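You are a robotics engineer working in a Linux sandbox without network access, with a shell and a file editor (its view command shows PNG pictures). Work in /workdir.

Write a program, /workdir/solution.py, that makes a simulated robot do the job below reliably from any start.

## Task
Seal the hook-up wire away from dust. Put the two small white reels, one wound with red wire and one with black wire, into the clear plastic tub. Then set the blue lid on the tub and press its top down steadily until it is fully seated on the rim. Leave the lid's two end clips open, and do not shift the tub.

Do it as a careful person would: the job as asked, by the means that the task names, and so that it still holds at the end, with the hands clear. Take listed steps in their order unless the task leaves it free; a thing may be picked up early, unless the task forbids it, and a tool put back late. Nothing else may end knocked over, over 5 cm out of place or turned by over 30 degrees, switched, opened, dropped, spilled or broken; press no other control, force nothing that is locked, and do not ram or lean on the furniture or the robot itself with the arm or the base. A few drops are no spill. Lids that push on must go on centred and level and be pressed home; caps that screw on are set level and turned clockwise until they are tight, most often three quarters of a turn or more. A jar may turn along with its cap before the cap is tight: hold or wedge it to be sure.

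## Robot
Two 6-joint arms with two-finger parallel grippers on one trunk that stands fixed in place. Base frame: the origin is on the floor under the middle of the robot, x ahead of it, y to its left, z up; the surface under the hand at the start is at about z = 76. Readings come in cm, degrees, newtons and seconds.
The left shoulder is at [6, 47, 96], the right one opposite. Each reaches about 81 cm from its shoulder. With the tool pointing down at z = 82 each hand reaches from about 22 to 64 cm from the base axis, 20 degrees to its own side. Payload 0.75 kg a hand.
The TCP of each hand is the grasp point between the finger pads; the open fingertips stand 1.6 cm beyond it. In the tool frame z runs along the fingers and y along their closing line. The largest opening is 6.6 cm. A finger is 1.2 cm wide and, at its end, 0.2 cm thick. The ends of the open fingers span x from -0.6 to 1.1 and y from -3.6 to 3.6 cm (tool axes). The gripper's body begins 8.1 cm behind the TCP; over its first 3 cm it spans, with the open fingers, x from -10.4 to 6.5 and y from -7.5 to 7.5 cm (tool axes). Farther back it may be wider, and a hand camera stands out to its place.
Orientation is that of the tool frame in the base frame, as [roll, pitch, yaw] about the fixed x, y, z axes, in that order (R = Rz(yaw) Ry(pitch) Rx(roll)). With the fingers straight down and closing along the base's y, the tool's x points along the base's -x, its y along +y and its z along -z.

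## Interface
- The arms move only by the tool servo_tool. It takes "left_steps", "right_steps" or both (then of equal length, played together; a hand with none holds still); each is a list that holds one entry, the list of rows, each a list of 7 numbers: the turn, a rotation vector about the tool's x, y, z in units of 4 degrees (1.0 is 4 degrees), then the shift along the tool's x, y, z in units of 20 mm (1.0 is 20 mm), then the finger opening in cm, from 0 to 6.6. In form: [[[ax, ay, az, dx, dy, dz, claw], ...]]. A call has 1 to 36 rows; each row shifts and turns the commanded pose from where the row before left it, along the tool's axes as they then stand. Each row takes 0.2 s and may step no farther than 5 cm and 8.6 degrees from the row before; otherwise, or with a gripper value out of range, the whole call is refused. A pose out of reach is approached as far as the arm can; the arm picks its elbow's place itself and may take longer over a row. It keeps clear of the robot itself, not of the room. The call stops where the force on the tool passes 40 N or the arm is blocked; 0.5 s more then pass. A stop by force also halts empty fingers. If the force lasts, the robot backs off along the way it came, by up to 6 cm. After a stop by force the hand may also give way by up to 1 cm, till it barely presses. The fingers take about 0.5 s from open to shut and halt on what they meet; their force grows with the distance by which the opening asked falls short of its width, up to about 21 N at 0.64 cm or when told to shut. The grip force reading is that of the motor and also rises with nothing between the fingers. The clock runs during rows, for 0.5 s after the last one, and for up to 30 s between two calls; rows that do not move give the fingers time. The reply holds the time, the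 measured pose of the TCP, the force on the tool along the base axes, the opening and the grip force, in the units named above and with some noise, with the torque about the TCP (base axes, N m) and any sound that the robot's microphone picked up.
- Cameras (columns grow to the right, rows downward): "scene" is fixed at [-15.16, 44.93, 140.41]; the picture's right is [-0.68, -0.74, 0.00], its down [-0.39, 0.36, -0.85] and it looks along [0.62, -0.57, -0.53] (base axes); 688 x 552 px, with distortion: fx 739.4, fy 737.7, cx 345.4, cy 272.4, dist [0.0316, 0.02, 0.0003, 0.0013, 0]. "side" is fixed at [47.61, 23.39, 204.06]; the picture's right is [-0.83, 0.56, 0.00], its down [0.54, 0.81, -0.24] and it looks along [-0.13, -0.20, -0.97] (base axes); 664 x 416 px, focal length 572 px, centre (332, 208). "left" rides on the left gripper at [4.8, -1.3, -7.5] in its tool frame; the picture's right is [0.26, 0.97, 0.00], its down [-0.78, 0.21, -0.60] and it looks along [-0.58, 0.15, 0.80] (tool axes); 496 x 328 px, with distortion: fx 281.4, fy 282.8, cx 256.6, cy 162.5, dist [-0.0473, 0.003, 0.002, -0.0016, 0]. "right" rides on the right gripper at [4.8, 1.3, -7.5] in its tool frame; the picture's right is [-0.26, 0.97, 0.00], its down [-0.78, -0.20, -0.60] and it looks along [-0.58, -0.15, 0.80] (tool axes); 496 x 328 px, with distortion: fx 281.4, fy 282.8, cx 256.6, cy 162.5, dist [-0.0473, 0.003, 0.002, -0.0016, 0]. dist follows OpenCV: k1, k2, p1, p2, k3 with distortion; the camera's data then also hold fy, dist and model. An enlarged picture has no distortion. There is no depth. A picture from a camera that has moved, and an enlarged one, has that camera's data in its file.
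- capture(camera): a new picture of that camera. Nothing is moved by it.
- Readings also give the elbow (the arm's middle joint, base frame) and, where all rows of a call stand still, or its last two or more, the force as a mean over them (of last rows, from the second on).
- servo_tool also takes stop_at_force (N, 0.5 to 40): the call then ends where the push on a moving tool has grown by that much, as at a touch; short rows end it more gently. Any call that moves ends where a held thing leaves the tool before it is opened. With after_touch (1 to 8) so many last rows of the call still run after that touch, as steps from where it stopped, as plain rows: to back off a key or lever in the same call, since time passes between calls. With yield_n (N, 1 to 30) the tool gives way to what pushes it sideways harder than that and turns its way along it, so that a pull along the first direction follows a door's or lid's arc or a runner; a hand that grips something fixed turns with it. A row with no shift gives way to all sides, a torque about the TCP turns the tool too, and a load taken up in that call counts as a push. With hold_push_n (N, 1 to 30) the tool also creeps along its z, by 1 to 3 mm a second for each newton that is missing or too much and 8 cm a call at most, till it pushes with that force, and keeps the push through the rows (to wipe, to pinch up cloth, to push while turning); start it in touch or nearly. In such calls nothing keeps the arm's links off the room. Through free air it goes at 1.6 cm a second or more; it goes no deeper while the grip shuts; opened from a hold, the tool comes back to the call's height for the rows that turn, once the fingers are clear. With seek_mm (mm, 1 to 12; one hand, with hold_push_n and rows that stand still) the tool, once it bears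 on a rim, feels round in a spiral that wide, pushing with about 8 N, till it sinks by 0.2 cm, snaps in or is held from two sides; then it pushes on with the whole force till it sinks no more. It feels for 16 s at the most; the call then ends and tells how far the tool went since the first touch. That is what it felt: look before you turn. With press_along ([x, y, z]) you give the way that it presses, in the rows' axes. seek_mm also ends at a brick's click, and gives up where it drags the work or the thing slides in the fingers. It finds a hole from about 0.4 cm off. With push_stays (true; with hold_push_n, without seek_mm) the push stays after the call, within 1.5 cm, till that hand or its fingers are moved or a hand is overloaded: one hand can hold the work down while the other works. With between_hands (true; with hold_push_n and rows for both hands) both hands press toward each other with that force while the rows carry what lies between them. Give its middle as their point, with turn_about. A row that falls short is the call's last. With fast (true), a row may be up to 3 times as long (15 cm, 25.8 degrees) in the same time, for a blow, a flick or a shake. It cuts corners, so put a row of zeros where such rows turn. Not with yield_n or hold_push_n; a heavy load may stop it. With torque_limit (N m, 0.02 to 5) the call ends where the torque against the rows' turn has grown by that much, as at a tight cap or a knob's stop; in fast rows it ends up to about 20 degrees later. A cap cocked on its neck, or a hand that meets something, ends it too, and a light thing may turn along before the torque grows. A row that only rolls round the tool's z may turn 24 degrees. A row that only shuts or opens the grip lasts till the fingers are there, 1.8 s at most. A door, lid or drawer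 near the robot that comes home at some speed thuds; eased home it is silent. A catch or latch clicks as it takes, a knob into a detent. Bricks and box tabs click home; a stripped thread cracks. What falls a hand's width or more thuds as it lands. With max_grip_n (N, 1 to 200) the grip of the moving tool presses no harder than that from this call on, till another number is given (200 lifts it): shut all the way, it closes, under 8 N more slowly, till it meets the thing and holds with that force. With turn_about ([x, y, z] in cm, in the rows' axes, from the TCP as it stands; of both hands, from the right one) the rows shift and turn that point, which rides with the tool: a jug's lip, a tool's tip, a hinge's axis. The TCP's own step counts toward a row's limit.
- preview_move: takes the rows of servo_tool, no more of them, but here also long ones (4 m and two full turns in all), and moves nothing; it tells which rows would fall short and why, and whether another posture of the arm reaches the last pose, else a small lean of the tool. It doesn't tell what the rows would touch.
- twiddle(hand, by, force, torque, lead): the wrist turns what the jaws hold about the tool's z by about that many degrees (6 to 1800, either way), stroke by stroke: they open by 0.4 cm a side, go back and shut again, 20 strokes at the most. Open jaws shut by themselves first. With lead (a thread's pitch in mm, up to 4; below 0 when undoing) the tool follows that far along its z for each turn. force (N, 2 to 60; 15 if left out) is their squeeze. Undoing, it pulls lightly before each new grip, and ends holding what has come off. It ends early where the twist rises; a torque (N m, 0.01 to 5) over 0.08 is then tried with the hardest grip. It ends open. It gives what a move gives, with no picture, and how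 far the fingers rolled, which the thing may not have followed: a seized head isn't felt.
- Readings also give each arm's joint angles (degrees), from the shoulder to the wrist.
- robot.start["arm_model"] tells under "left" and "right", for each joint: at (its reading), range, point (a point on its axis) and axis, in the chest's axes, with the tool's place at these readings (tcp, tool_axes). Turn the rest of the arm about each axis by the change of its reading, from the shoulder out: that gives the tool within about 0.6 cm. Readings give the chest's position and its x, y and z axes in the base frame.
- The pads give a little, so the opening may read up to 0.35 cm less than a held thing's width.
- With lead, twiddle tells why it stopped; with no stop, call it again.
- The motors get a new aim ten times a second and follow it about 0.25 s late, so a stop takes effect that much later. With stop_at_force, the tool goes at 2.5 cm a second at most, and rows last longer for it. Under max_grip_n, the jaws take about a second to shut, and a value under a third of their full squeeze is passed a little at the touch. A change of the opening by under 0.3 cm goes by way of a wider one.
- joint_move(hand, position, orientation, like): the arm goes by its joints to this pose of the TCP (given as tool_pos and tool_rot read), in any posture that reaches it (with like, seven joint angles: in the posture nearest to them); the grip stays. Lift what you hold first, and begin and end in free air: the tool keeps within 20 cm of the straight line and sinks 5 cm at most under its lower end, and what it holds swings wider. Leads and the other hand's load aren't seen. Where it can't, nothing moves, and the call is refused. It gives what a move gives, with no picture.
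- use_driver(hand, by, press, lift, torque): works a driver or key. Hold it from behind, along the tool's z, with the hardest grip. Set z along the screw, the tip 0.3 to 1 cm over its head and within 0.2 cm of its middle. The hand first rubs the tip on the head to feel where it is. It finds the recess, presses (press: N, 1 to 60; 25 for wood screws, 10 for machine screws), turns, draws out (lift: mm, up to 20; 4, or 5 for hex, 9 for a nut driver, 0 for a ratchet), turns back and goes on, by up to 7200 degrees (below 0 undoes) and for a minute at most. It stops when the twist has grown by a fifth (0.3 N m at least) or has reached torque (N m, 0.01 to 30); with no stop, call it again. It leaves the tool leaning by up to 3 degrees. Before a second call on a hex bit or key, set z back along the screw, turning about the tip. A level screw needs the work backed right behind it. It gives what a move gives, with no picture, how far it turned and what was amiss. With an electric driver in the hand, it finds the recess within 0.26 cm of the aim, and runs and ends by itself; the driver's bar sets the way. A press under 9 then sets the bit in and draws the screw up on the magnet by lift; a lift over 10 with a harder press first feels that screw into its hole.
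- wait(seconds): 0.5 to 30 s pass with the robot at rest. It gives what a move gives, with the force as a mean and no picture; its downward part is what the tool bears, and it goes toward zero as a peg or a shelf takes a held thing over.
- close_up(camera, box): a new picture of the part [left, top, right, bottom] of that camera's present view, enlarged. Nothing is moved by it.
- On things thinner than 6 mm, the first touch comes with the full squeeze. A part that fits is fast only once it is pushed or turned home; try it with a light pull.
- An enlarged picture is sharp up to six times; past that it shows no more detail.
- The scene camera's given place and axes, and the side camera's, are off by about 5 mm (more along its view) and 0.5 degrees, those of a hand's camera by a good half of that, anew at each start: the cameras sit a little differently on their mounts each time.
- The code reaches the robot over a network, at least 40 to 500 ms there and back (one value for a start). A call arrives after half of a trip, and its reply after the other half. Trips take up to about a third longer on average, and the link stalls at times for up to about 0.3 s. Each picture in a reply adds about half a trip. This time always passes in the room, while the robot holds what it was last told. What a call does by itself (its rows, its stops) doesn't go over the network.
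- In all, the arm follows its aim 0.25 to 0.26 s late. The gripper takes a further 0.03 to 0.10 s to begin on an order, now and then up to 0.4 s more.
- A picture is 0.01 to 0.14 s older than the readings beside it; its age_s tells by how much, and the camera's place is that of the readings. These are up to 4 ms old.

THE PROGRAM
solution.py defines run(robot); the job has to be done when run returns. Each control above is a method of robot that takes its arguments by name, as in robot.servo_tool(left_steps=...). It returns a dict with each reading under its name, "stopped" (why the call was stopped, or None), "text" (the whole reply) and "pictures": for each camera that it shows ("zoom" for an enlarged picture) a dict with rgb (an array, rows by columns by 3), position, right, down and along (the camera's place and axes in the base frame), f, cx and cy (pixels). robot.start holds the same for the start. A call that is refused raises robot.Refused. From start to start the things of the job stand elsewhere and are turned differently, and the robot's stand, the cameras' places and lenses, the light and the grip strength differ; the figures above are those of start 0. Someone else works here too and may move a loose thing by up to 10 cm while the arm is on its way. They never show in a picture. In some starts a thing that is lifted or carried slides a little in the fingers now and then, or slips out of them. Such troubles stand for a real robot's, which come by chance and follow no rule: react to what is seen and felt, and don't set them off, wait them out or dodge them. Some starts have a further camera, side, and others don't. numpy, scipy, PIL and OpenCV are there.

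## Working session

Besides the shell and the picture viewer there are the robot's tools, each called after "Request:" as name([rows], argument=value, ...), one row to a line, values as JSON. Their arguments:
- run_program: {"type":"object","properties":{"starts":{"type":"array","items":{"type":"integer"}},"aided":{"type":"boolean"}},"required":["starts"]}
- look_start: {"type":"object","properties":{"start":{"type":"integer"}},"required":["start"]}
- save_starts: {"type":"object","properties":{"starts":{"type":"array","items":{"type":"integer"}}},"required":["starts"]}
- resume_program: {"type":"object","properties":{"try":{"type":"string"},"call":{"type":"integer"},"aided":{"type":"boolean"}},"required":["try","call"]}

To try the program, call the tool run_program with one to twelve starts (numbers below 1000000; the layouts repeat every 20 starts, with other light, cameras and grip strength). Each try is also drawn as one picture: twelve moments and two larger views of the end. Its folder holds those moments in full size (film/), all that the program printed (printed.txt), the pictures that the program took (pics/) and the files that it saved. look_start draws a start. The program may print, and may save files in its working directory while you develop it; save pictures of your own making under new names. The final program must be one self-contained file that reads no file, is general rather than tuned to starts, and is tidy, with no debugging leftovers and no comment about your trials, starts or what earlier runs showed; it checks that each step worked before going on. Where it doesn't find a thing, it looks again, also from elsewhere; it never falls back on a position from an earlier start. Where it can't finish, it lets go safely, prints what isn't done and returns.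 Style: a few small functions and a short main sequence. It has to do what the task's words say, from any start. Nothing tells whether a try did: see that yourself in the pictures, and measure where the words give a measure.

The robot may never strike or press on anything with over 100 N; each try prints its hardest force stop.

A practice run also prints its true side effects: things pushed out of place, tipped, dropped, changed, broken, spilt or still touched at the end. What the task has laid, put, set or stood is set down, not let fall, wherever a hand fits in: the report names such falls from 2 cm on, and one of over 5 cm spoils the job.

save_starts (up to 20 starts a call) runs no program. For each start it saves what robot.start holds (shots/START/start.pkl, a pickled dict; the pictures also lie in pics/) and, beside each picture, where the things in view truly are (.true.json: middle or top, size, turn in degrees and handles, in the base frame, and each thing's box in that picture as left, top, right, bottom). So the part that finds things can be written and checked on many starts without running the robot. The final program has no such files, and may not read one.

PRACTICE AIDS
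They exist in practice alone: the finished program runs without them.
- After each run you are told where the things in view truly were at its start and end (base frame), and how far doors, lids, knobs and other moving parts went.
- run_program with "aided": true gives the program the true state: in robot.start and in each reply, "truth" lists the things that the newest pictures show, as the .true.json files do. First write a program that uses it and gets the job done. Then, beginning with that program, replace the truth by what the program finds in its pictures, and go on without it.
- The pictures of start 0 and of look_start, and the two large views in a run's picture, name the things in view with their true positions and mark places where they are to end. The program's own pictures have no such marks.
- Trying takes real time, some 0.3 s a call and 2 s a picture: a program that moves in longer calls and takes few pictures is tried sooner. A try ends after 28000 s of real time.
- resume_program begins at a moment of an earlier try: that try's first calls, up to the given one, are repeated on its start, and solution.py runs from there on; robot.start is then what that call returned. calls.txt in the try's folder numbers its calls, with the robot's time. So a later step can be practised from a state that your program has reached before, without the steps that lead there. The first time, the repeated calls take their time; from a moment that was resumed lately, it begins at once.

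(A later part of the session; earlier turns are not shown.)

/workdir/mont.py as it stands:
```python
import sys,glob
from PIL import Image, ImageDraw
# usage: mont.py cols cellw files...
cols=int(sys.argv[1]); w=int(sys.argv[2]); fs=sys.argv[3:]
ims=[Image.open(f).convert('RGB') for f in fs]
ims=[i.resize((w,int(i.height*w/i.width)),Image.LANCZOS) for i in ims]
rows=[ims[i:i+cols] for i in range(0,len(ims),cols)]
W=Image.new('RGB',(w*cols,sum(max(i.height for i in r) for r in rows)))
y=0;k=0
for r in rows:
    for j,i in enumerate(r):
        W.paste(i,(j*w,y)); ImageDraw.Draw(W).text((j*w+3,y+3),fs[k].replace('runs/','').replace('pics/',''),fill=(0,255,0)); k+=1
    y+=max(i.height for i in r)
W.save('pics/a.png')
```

View /workdir/pics/a.png

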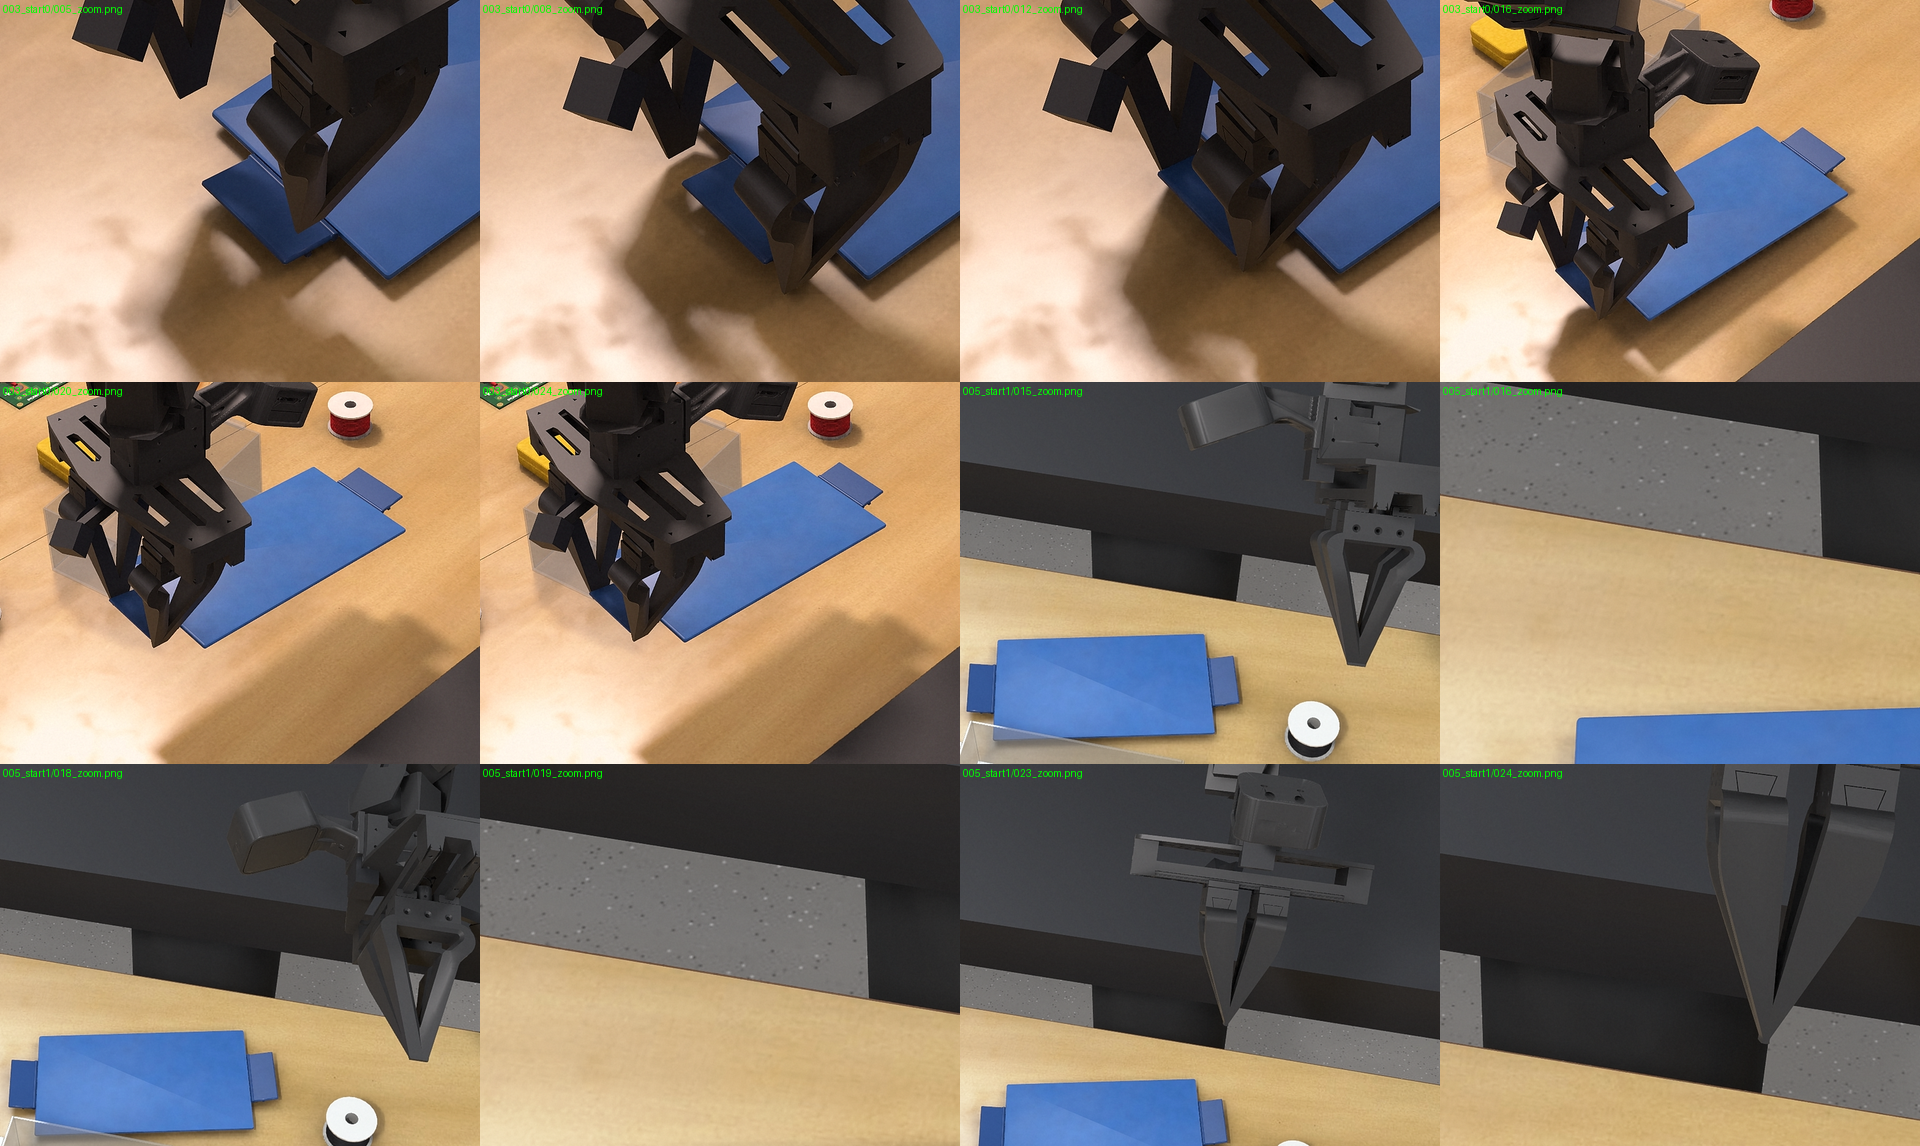

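```bash
cd /workdir && rm pics/a.png; python3 mont.py 2 700 $(ls runs/007_start16/pics/*zoom.png | sed -n '2,5p')
```

```text
(no output)
```

View /workdir/pics/a.png

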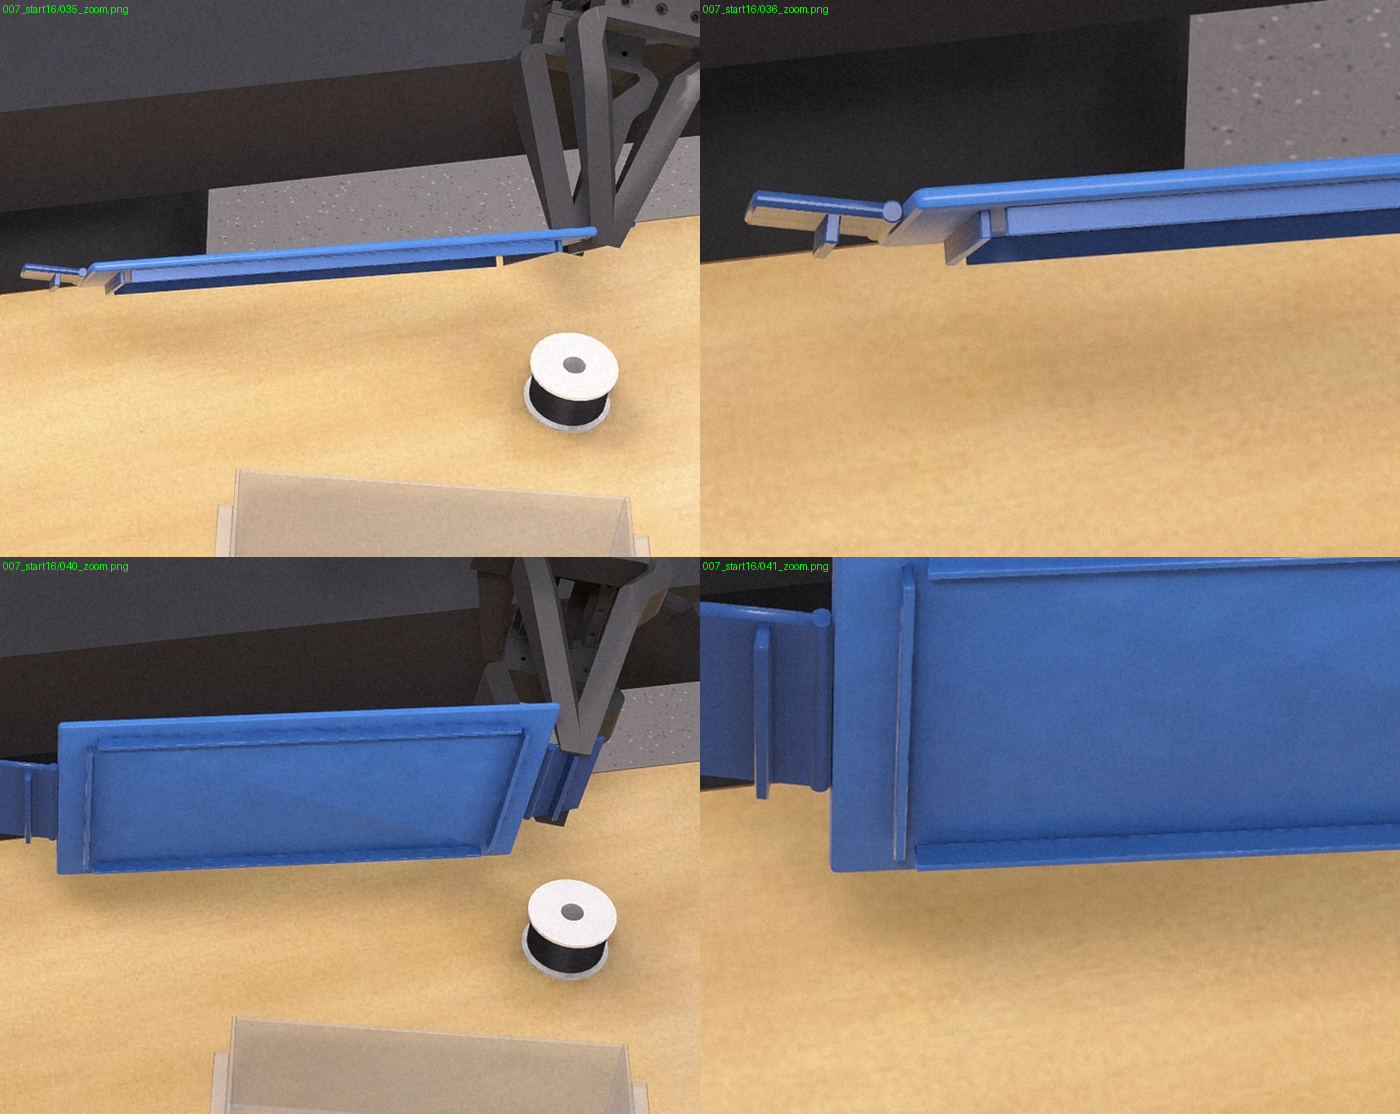

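```bash
cd /workdir && ls && wc -l src/*.py && cat mk.sh lg.sh rg.sh
```

```text
build.py
exp
lg.sh
mk.sh
mont.py
old
pics
rg.sh
runs
shots
solution.py
src
start0
summ.py
   92 src/a_geom.py
  189 src/b_vis.py
  158 src/c_hand.py
  336 src/d_task.py
  775 total
python3 build.py src/a_geom.py src/b_vis.py src/c_hand.py src/d_task.py "$@"
for r in "$@"; do echo "== $r"; grep -E "${PAT:-_reels:|_tub:|_hands:|STEP (pa|st|se|pu)|HOME|SLIDE|LIFT|PRESS|done|true spares|!!|Error|File}" $r/log.txt | sed -E 's/ +/ /g; s/np.float64//g; s/([0-9]\.[0-9]{2})[0-9]+/\1/g; s/; the commanded pose is now the measured one//; s/\(the readings are from after the stop\)//' | cut -c1-150; done
# rg.sh run from to : log lines of a range of calls
awk -v a=$2 -v b=$3 '{n=substr($1,2)+0} n>=a&&n<=b' $1/log.txt | sed -E 's/ +/ /g; s/np.float64//g; s/([0-9]\.[0-9]{2})[0-9]+/\1/g' | cut -c1-${W:-160}
```

```bash
cd /workdir && cat src/a_geom.py src/b_vis.py
```

```text
"""Put the two wire reels into the clear tub, set the blue lid on it and press it home.

Lengths are in cm and angles in degrees. A pose is a 4 x 4 matrix in the base frame.
Things are found by fitting their outlines to pictures: roughly with the fixed cameras,
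then exactly with the camera of the hand that works on them.
"""
from collections import namedtuple
from contextlib import suppress
from itertools import product

import cv2
import numpy as np
from numpy.linalg import inv, norm, solve
from scipy.ndimage import gaussian_filter1d
from scipy.spatial.distance import cdist
from scipy.spatial.transform import Rotation

TABLE = 76.0
# Half sizes. A thing's origin is its middle and its x runs along its length.
TUB = np.array([7.7, 4.2, 3.0])
LID = np.array([8.4, 4.6, 0.125])
CLIP = np.array([1.0, 2.2, 0.08])
REEL = np.array([1.875, 1.875, 1.175])
OPEN, AROUND_REEL, OFF_REEL, SHUT = 6.6, 5.6, 4.3, 0.0  # finger openings


class Trouble(Exception):
    """A step did not go as planned."""


class ForceStop(Trouble):
    """A move ended at the force limit."""


# ---------------------------------------------------------------- geometry

def pose(at=(0, 0, 0), turn=(0, 0, 0)):
    T = np.eye(4)
    T[:3, :3] = Rotation.from_rotvec(turn, degrees=True).as_matrix()
    T[:3, 3] = at
    return T


def up(height):
    return pose((0, 0, height))


def yawed(angle):
    return pose(turn=(0, 0, angle))


def apply(T, points):
    return np.asarray(points, float) @ T[:3, :3].T + T[:3, 3]


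def turn_of(T):
    return Rotation.from_matrix(T[:3, :3]).as_rotvec(degrees=True)


def twist(T):
    return np.r_[T[:3, 3], turn_of(T)]


def gap(start, end):
    """Shift and turn, along the base axes, that lead from one pose to another."""
    return np.r_[end[:3, 3] - start[:3, 3], turn_of(end @ inv(start))]


def moved(T, by):
    return pose(T[:3, 3] + by[:3], by[3:]) @ pose(turn=turn_of(T))


def apart(a, b):
    return norm(a[:2, 3] - b[:2, 3])


def turned_like(T, other):
    """The pose of a thing with two like ends, taken the same way round as another."""
    return T if T[:, 0] @ other[:, 0] > 0 else T @ yawed(180)


def tilt(T):
    return np.degrees(np.arccos(np.clip(T[2, 2], -1, 1)))


def bearing(v):
    return np.degrees(np.arctan2(v[1], v[0]))


def corners(half):
    return np.array(list(product((-1, 1), repeat=3))) * half

from a_geom import *
# ---------------------------------------------------------------- shapes
# A mark is four points: one on an edge, one just along it and one on each face beside it.

def marks_at(points, *directions):
    return np.stack([points] + [points + 0.02 * np.asarray(d) for d in directions], axis=1)


def line_marks(a, b, face, other_face, spacing=0.5):
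    return marks_at(np.linspace(a, b, int(norm(b - a) / spacing) + 2)[1:-1], b - a, face, other_face)


def box_marks(half):
    marks = []
    for k, a, b in product(range(3), (1, -1), (1, -1)):
        u, v, w = np.roll(np.diag(half), k, axis=0)
        marks.append(line_marks(a * u + b * v - w, a * u + b * v + w, -a * u, -b * v))
    return np.concatenate(marks)


def tub_marks():
    marks = box_marks(TUB)
    return marks[(abs(marks[:, 0, 1]) > 2.9) | (marks[:, 0, 2] < 0)]  # ledges blur the rim's ends


def lid_marks():
    plate = box_marks(LID)
    clip = apply(pose((9.5, 0, 0.13), (0, -10, 0)), box_marks(CLIP))
    clip = clip[clip[:, 0, 0] > LID[0] + 0.4]
    return np.concatenate([plate[abs(plate[:, 0, 1]) > CLIP[1] + 0.3], clip, apply(yawed(180), clip)])


def reel_marks():
    out = np.array([yawed(a)[:3, 0] for a in range(0, 360, 12)])
    along, top = np.cross(out, (0, 0, 1)), (0, 0, REEL[2])
    hole = marks_at(0.47 * out + top, along, out, out)
    return np.concatenate([marks_at(REEL[0] * out + top, along, -out, -out), hole[::2]])


def finger_corners(height, opening=OPEN):
    """The corners of a finger at a height over its tip: inner back and front, then outer back and front."""
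    inner, outer = np.array([(0.47, -0.02, 0), (0.47, 0.22, 0)]) + height * np.array([(0.34, 0.08, 1), (0.21, 0.42, 1)])
    return np.array([inner * (-1, 1, 1), inner, outer * (-1, 1, 1), outer]) + (0, opening / 2, 0)


def finger_marks():
    tip, above = finger_corners(0), finger_corners(2)
    edges, inside = [(tip[0], tip[1]), (tip[1], above[1]), (tip[2], above[2])], above.mean(axis=0)
    finger = np.concatenate([line_marks(a, b, inside - a, inside - a, 0.18) for a, b in edges])
    return np.concatenate([finger, finger * (1, -1, 1)])


def warmth(rgb):
    return (rgb[..., 0] - rgb[..., 2]) / (rgb[..., 0] + rgb[..., 2] + 20)


def greyness(rgb):
    """The clear tub greys what is behind it; against blue or black that cannot be told."""
    grey = -abs(warmth(rgb)) - 0.15 * np.log(rgb[..., 0] + 20)
    return np.where((warmth(rgb) < -0.15) | (rgb.max(axis=2) < 50), np.nan, grey)


# A shape's look is an image that is higher on the shape than beside it, by about its contrast.
Shape = namedtuple("Shape", "name count marks look contrast reach heights yaws")
TUBS = Shape("tub", 1, tub_marks(), greyness, 0.1, 1.5, [TUB[2]], range(0, 180, 10))
LIDS = Shape("lid", 1, lid_marks(), lambda rgb: np.clip(-warmth(rgb), -0.05, 0.3), 0.2, 2.0, [0.575, 6.13], range(0, 180, 10))
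REELS = Shape("reel", 2, reel_marks(), lambda rgb: rgb.min(axis=2), 30, 0.6, [REEL[2]], [0])
FINGERS = Shape("fingers", 1, finger_marks(), lambda rgb: -np.minimum(rgb.max(axis=2), 150), 40, 0.7, [], [])
# How far a fit may stray from its guess: x, y, z and the turns about them.
STANDING = (3, 3, 0.2, 0.3, 0.3, 10)
LEVEL = (3, 3, 1, 0.3, 0.3, 0.3)
SLIDING = (3, 3, 0.04, 0.1, 0.1, 0.3)
LOOSE = (3, 3, 2, 5, 5, 10)


# ---------------------------------------------------------------- seeing

class View:
    """An undistorted picture with its camera's pose. Pixels that tell nothing are NaN."""

    def __init__(self, picture):
        self.f, self.centre = picture["f"], np.array([picture["cx"], picture["cy"]])
        self.rgb = np.array(picture["rgb"], np.float32)
        if picture.get("dist") is not None:
            ideal, real = (np.array([[self.f, 0, self.centre[0]], [0, fy, self.centre[1]], [0, 0, 1]])
                           for fy in (self.f, picture["fy"]))
            source, _ = cv2.initUndistortRectifyMap(real, np.array(picture["dist"], float), None, ideal,
                                                    self.rgb.shape[1::-1], cv2.CV_32FC2)
            self.rgb = sample(self.rgb, source)
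        axes = np.column_stack([picture["right"], picture["down"], picture["along"]])
        self.pose = pose(picture["position"], turn_of(axes))

    def pixels(self, rays):
        scale = self.f / np.maximum(rays[..., 2], 0.5)
        return np.stack([rays[..., k] * scale + float(self.centre[k]) for k in (0, 1)], axis=-1)

    def project(self, points):
        return self.pixels(apply(inv(self.pose), points))

    def hide(self, points):
        cv2.fillConvexPoly(self.rgb, cv2.convexHull(self.project(points).astype(np.int32)), [np.nan] * 3)


def sample(image, pixels):
    return cv2.remap(image, pixels.astype(np.float32), None, cv2.INTER_LINEAR, borderValue=[np.nan] * 3)


def outline(view, marks):
    """Each mark's pixel, the outward normal there, and whether it lies on the silhouette."""
    at, ahead, *faces = np.moveaxis(view.project(marks), 1, 0)
    normal = (ahead - at)[:, ::-1] * (1, -1)
    side, other_side = (np.sign(np.sum(normal * (at - face), axis=1)) for face in faces)
    return at, normal * (side / (norm(normal, axis=1) + 1e-9))[:, None], side == other_side


def find_edges(image, at, out, reach):
    """The nearest clear drop of the image along each normal, its size, and whether the mark is in sight."""
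    steps = np.arange(-reach - 3, reach + 3.1, 0.25)
    across = at[:, None] + steps[:, None] * out[:, None]
    strip = np.mean([sample(image, across + k * out[:, None, ::-1] * (1, -1)) for k in range(-2, 3)], axis=0)
    drop = -14 * gaussian_filter1d(strip, 4, order=1, truncate=3)
    peaks = np.where((drop >= np.roll(drop, 1, axis=1)) & (drop >= np.roll(drop, -1, axis=1)), drop, 0)
    nearness = np.clip(1 - (steps / (reach + 2)) ** 2, 0, 1)
    best = np.arange(len(at)), np.argmax(np.tanh(peaks / 2) * nearness, axis=1)
    return across[best], peaks[best], np.isfinite(drop[:, len(steps) // 2])


def fit(shape, view, guess, slack, in_sight=0.6):
    """The pose near the guess that fits the picture, and the share of the outline that bears it out."""
    image, T, prior = shape.look(view.rgb) / shape.contrast, guess, np.diag(np.array(slack, float) ** -2)
    for span in shape.reach * np.array([1, 0.7, 0.5, 0.3, 0.2, 0.1, 0, 0]):
        reach = np.clip(span * view.f / norm(T[:3, 3] - view.pose[:3, 3]), 2.5, 60)
        at, out, silhouette = outline(view, apply(T, shape.marks))
        edge, drop, seen = find_edges(image, at, out, reach)
        nudged = [apply(T @ pose(d[:3], d[3:]), shape.marks[:, 0]) for d in 0.01 * np.eye(7, 6)]
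        *others, miss = np.sum((edge - view.project(nudged)) * out, axis=-1) / (0.3 * reach)
        J, step = (miss - others).T / 0.01, np.zeros(6)
        for _ in range(5):
            weighted = J.T * silhouette * np.clip(drop, 0, 1) / (1 + (miss - J @ step) ** 2)
            step = solve(weighted @ J + prior, weighted @ miss + prior @ twist(inv(T) @ guess))
        T = T @ pose(step[:3], step[3:])
    glare = sample(view.rgb, (at + 3 * out)[None])[0].min(axis=1) > 215
    seen &= silhouette & ~glare
    return T, np.sum(seen & (drop > 0.35) & (abs(miss) < 2)) / max(seen.sum(), in_sight * silhouette.sum())


def scan(shape, view):
    """The likeliest rough poses of a level shape on or over the table."""
    cells = np.mgrid[15:90, -100:100, :1].reshape(3, -1).T
    cells = np.concatenate([cells + (0, 0, TABLE + height) for height in shape.heights])
    cells = cells[np.all(abs(view.project(cells) - view.centre) < view.centre, axis=1)]
    if not len(cells):
        return []
    image, guesses = cv2.GaussianBlur(shape.look(view.rgb), (3, 3), 0) / shape.contrast, []
    rays = apply(inv(view.pose), cells).astype(np.float32)
    for yaw in shape.yaws:
        turn = (inv(view.pose) @ yawed(yaw))[:3, :3]
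        at, *others = np.moveaxis(shape.marks[::1 + len(shape.marks) // 60] @ turn.T, 1, 0).astype(np.float32)
        along, *faces = others - at
        side, other_side = (rays @ n.T + np.sum(at * n, axis=1) > 0 for n in np.cross(along, faces))
        inward = 0.6 * sum(faces) / norm(sum(faces), axis=1, keepdims=True)
        inner, outer = (sample(image, view.pixels(rays[:, None] + (at + d))) for d in (inward, -inward))
        score = np.mean(np.nan_to_num(inner - outer).clip(-1, 2), axis=1, where=side == other_side)
        guesses += [(pose(cells[k], (0, 0, yaw)), score[k]) for k in np.argsort(-score)[:200 // len(shape.yaws)]]
    return distinct(guesses)[:4]


def distinct(finds):
    """The poses of (pose, score) pairs, best first, without those that repeat a better one."""
    kept = []
    for T, _ in sorted(finds, key=lambda find: -find[1]):
        if all(apart(T, other) > 3 for other in kept):
            kept.append(T)
    return kept


def find(shape, view, slack, hints=(), in_sight=0.5, sure=0.8):
    """Poses at which the picture shows a shape, the surest first."""
    finds = [fit(shape, view, guess, slack, in_sight) for guess in [*hints, *scan(shape, view)]]
    return distinct([(T, support) for T, support in finds if support > sure])


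def track(shape, view, last, slack, within, in_sight=0.5):
    """The pose of a thing that should be within so many cm of where it last was."""
    for T in find(shape, view, slack, [last], in_sight, 0.7)[:shape.count]:
        if apart(T, last) < within:
            return turned_like(T, last)
    raise Trouble(f"the {shape.name} is not where it was")
```

```bash
cd /workdir && cat src/c_hand.py
```

```text
from b_vis import *
# ---------------------------------------------------------------- hands
# A hand's frame lies between its fingertips, with z up the fingers and x the way its camera looks.

TIPS = pose((0.42, 0, 1.55), (0, 180, 0))
WRIST = (0, 0, 21.5)
EASY_REACH, FULL_REACH = 54.5, 58.5  # from shoulder to wrist; a stretched arm's friction reads as a large force
# For each joint: by how much its aim usually leads it when it turns either way, and its stiffness in N m / rad.
PLAY = np.array([[-0.1, -1.9, -0.15, -0.2, -0.35, -0.1], [0.1, 0.3, 0.35, 0.05, 0.05, 0.15]])
MOST_PLAY = PLAY + [[-1.8], [1.8]]
STIFFNESS = np.array([43, 265, 227, 10, 37, 10])


def finger_bounds(height, opening):
    """Half width and half span of the pair of fingers at a height over their tips."""
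    return 0.5 + 0.4 * height, opening / 2 + 0.2 + np.minimum(0.5 * height, 2.6)


class Hand:
    def __init__(self, robot, side):
        self.robot, self.side, self.reply = robot, side, robot.start
        self.model = robot.start["arm_model"][side]
        self.chest = np.array(robot.start["chest position"])
        self.shoulder = self.chest + self.model["point"][1]
        self.outward = np.sign(self.shoulder[1])
        self.aim, self.play, self.opening, self.heard_snap = self.reading(), PLAY.copy(), OPEN, False
        self.error = np.zeros(6)  # from where the motors say the hand is to where it is seen to be
        self.mount = None  # the camera's pose in the hand's frame
        self.load = self.origin = self.hold = None  # the shape it holds, where that lay, and the hand's pose on it

    def call(self, control, **arguments):
        reply = getattr(self.robot, control)(**arguments)
        self.heard_snap |= "snap" in reply["text"]
        if control != "capture":
            self.reply = reply
        if reply.get("stopped"):
            self.aim = self.reading()
            raise (ForceStop if "force" in reply["stopped"] else Trouble)(reply["stopped"])
        return reply

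    def read(self, name):
        return self.reply[f"{self.side}_{name}"]

    def reading(self):
        turn = Rotation.from_euler("xyz", self.read("tool_rot"), degrees=True).as_rotvec(degrees=True)
        return pose(self.read("tool_pos"), turn) @ TIPS

    def pose(self):
        return moved(self.reading(), self.error)

    def holds(self):
        return self.opening == SHUT and self.read("opening") > 1

    def arm(self, T):
        """From the shoulder to the wrist of a hand at T."""
        return apply(moved(T, -self.error), WRIST) - self.shoulder

    def eased(self, T, reach=0):
        """A pose in free air, drawn in towards the shoulder where the arm would have to stretch."""
        arm = self.arm(T)
        return pose(arm * (1, 1, 0) * min(0, max(reach, EASY_REACH) / norm(arm) - 1)) @ T

    def over(self, T, height):
        return self.eased(T @ up(height), norm(self.arm(T)))

    def jacobian(self):
        T, columns, tips = pose(self.chest), [], self.reading()[:3, 3]
        for axis, point, zero, angle in zip(*map(self.model.get, ("axis", "point", "at")), self.read("joint angles")):
            if any(axis):
                way = T[:3, :3] @ axis
                columns.append([*np.radians(np.cross(way, tips - apply(T, point))), *way])
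                T = T @ pose(point, np.multiply(axis, angle - zero)) @ inv(pose(point))
        return np.transpose(columns)

    def lag(self):
        """By how much each joint trails its aim."""
        J = self.jacobian()
        spread = (J * np.ptp(PLAY, axis=0) ** 2).T
        return spread @ solve(J @ spread + 0.007 * np.eye(6), gap(self.reading(), self.aim))

    def send(self, *aims, step=2.5):
        """Move the arm's aim in straight lines through some poses, by so many cm a row."""
        path = [twist(self.aim)]
        for end in map(twist, aims):
            way = end - path[-1]
            path += list(np.linspace(path[-1], end, int(max(norm(way[:3]), norm(way[3:]) / 3) / step) + 2)[1:])
        tools = [pose(p[:3], p[3:]) @ inv(TIPS) for p in path]
        steps = [twist(inv(a) @ b) for a, b in zip(tools, tools[1:])]
        rows = [np.r_[s[3:] / 4, s[:3] / 2, self.opening].tolist() for s in steps]
        for k in range(0, len(rows), 36):
            self.call("servo_tool", **{f"{self.side}_steps": [rows[k:k + 36]]})
        self.aim = aims[-1]

    def approach(self, target, step):
        """Send the aim ahead of a pose by as much as each joint's friction takes, and learn how much that was."""
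        now, J = self.reading(), self.jacobian()
        need = solve(J, gap(now, target))
        turning, edge = abs(need) > 0.2, ((need > 0).astype(int), range(6))
        lag = self.lag()
        lead = J @ np.clip(np.where(turning, self.play[edge], lag), *MOST_PLAY)
        lead += np.clip(gap(now, self.aim) - J @ lag, -0.3, 0.3)
        self.send(moved(now, lead), moved(target, lead), step=step)
        if norm(gap(now, target)) < 15:
            self.play[edge] += 0.6 * turning * (np.clip(self.lag(), *MOST_PLAY) - self.play[edge])

    def go(self, target, within=0.8, step=2.5, tries=3):
        for _ in range(tries):
            way = gap(self.pose(), target)
            distance = max(norm(way[:3]), norm(way[3:]) / 4)
            if distance < within:
                return
            with suppress(ForceStop):
                self.approach(moved(target, -self.error), min(step, 0.5 + distance / 3))
        if norm(gap(self.pose(), target)[:3]) > within + 1:
            self.aim, self.play = self.reading(), PLAY.copy()
            raise Trouble(f"the {self.side} hand did not get where it was sent")

    def withdraw(self):
        """Back out along the fingers until the hand is well above the tub's rim."""
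        T = self.pose()
        if T[2, 3] < TABLE + 9:
            self.go(self.over(T, (TABLE + 11 - T[2, 3]) / T[2, 2]), step=1)

    def park(self, x=28, y=36, yaw=-50):
        self.withdraw()
        self.go(pose((x, y * self.outward, TABLE + 26), (0, 0, yaw * self.outward)), 2.5)

    def grip(self, opening):
        tries, self.opening = 3 * (opening != self.opening), opening
        for _ in range(tries):
            with suppress(ForceStop):
                return self.send(self.aim)

    def view(self):
        """A picture from the hand's camera, without the fingers. The first one tells how the camera sits."""
        view = View(self.call("capture", camera=self.side)["pictures"][self.side])
        if self.mount is None:
            self.mount = inv(fit(FINGERS, view, self.reading(), [0.3] * 6)[0]) @ view.pose
        view.pose = self.pose() @ self.mount
        finger = np.concatenate([finger_corners(height, self.read("opening")) for height in (0, 6)])
        for side in (1, -1):
            view.hide(apply(self.pose(), finger * (1, side, 1)))
        return view

    def view_load(self):
        """A picture that also tells how the load now lies in the fingers."""
        view = self.view()
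        self.hold = inv(track(self.load, view, self.pose() @ inv(self.hold), LOOSE, 3, 0.4)) @ self.pose()
        return view

    def align(self, view, tub, slack, within, in_sight):
        """Learn the hand's error from where its camera sees the tub."""
        seen = track(TUBS, view, tub, slack, within, in_sight)
        error = gap(self.reading(), tub @ inv(seen) @ self.pose())
        if norm(error[:3]) > 4 or norm(error[3:]) > 12:
            raise Trouble("the tub is not where it was")
        self.error, view.pose = error, tub @ inv(seen) @ view.pose
```

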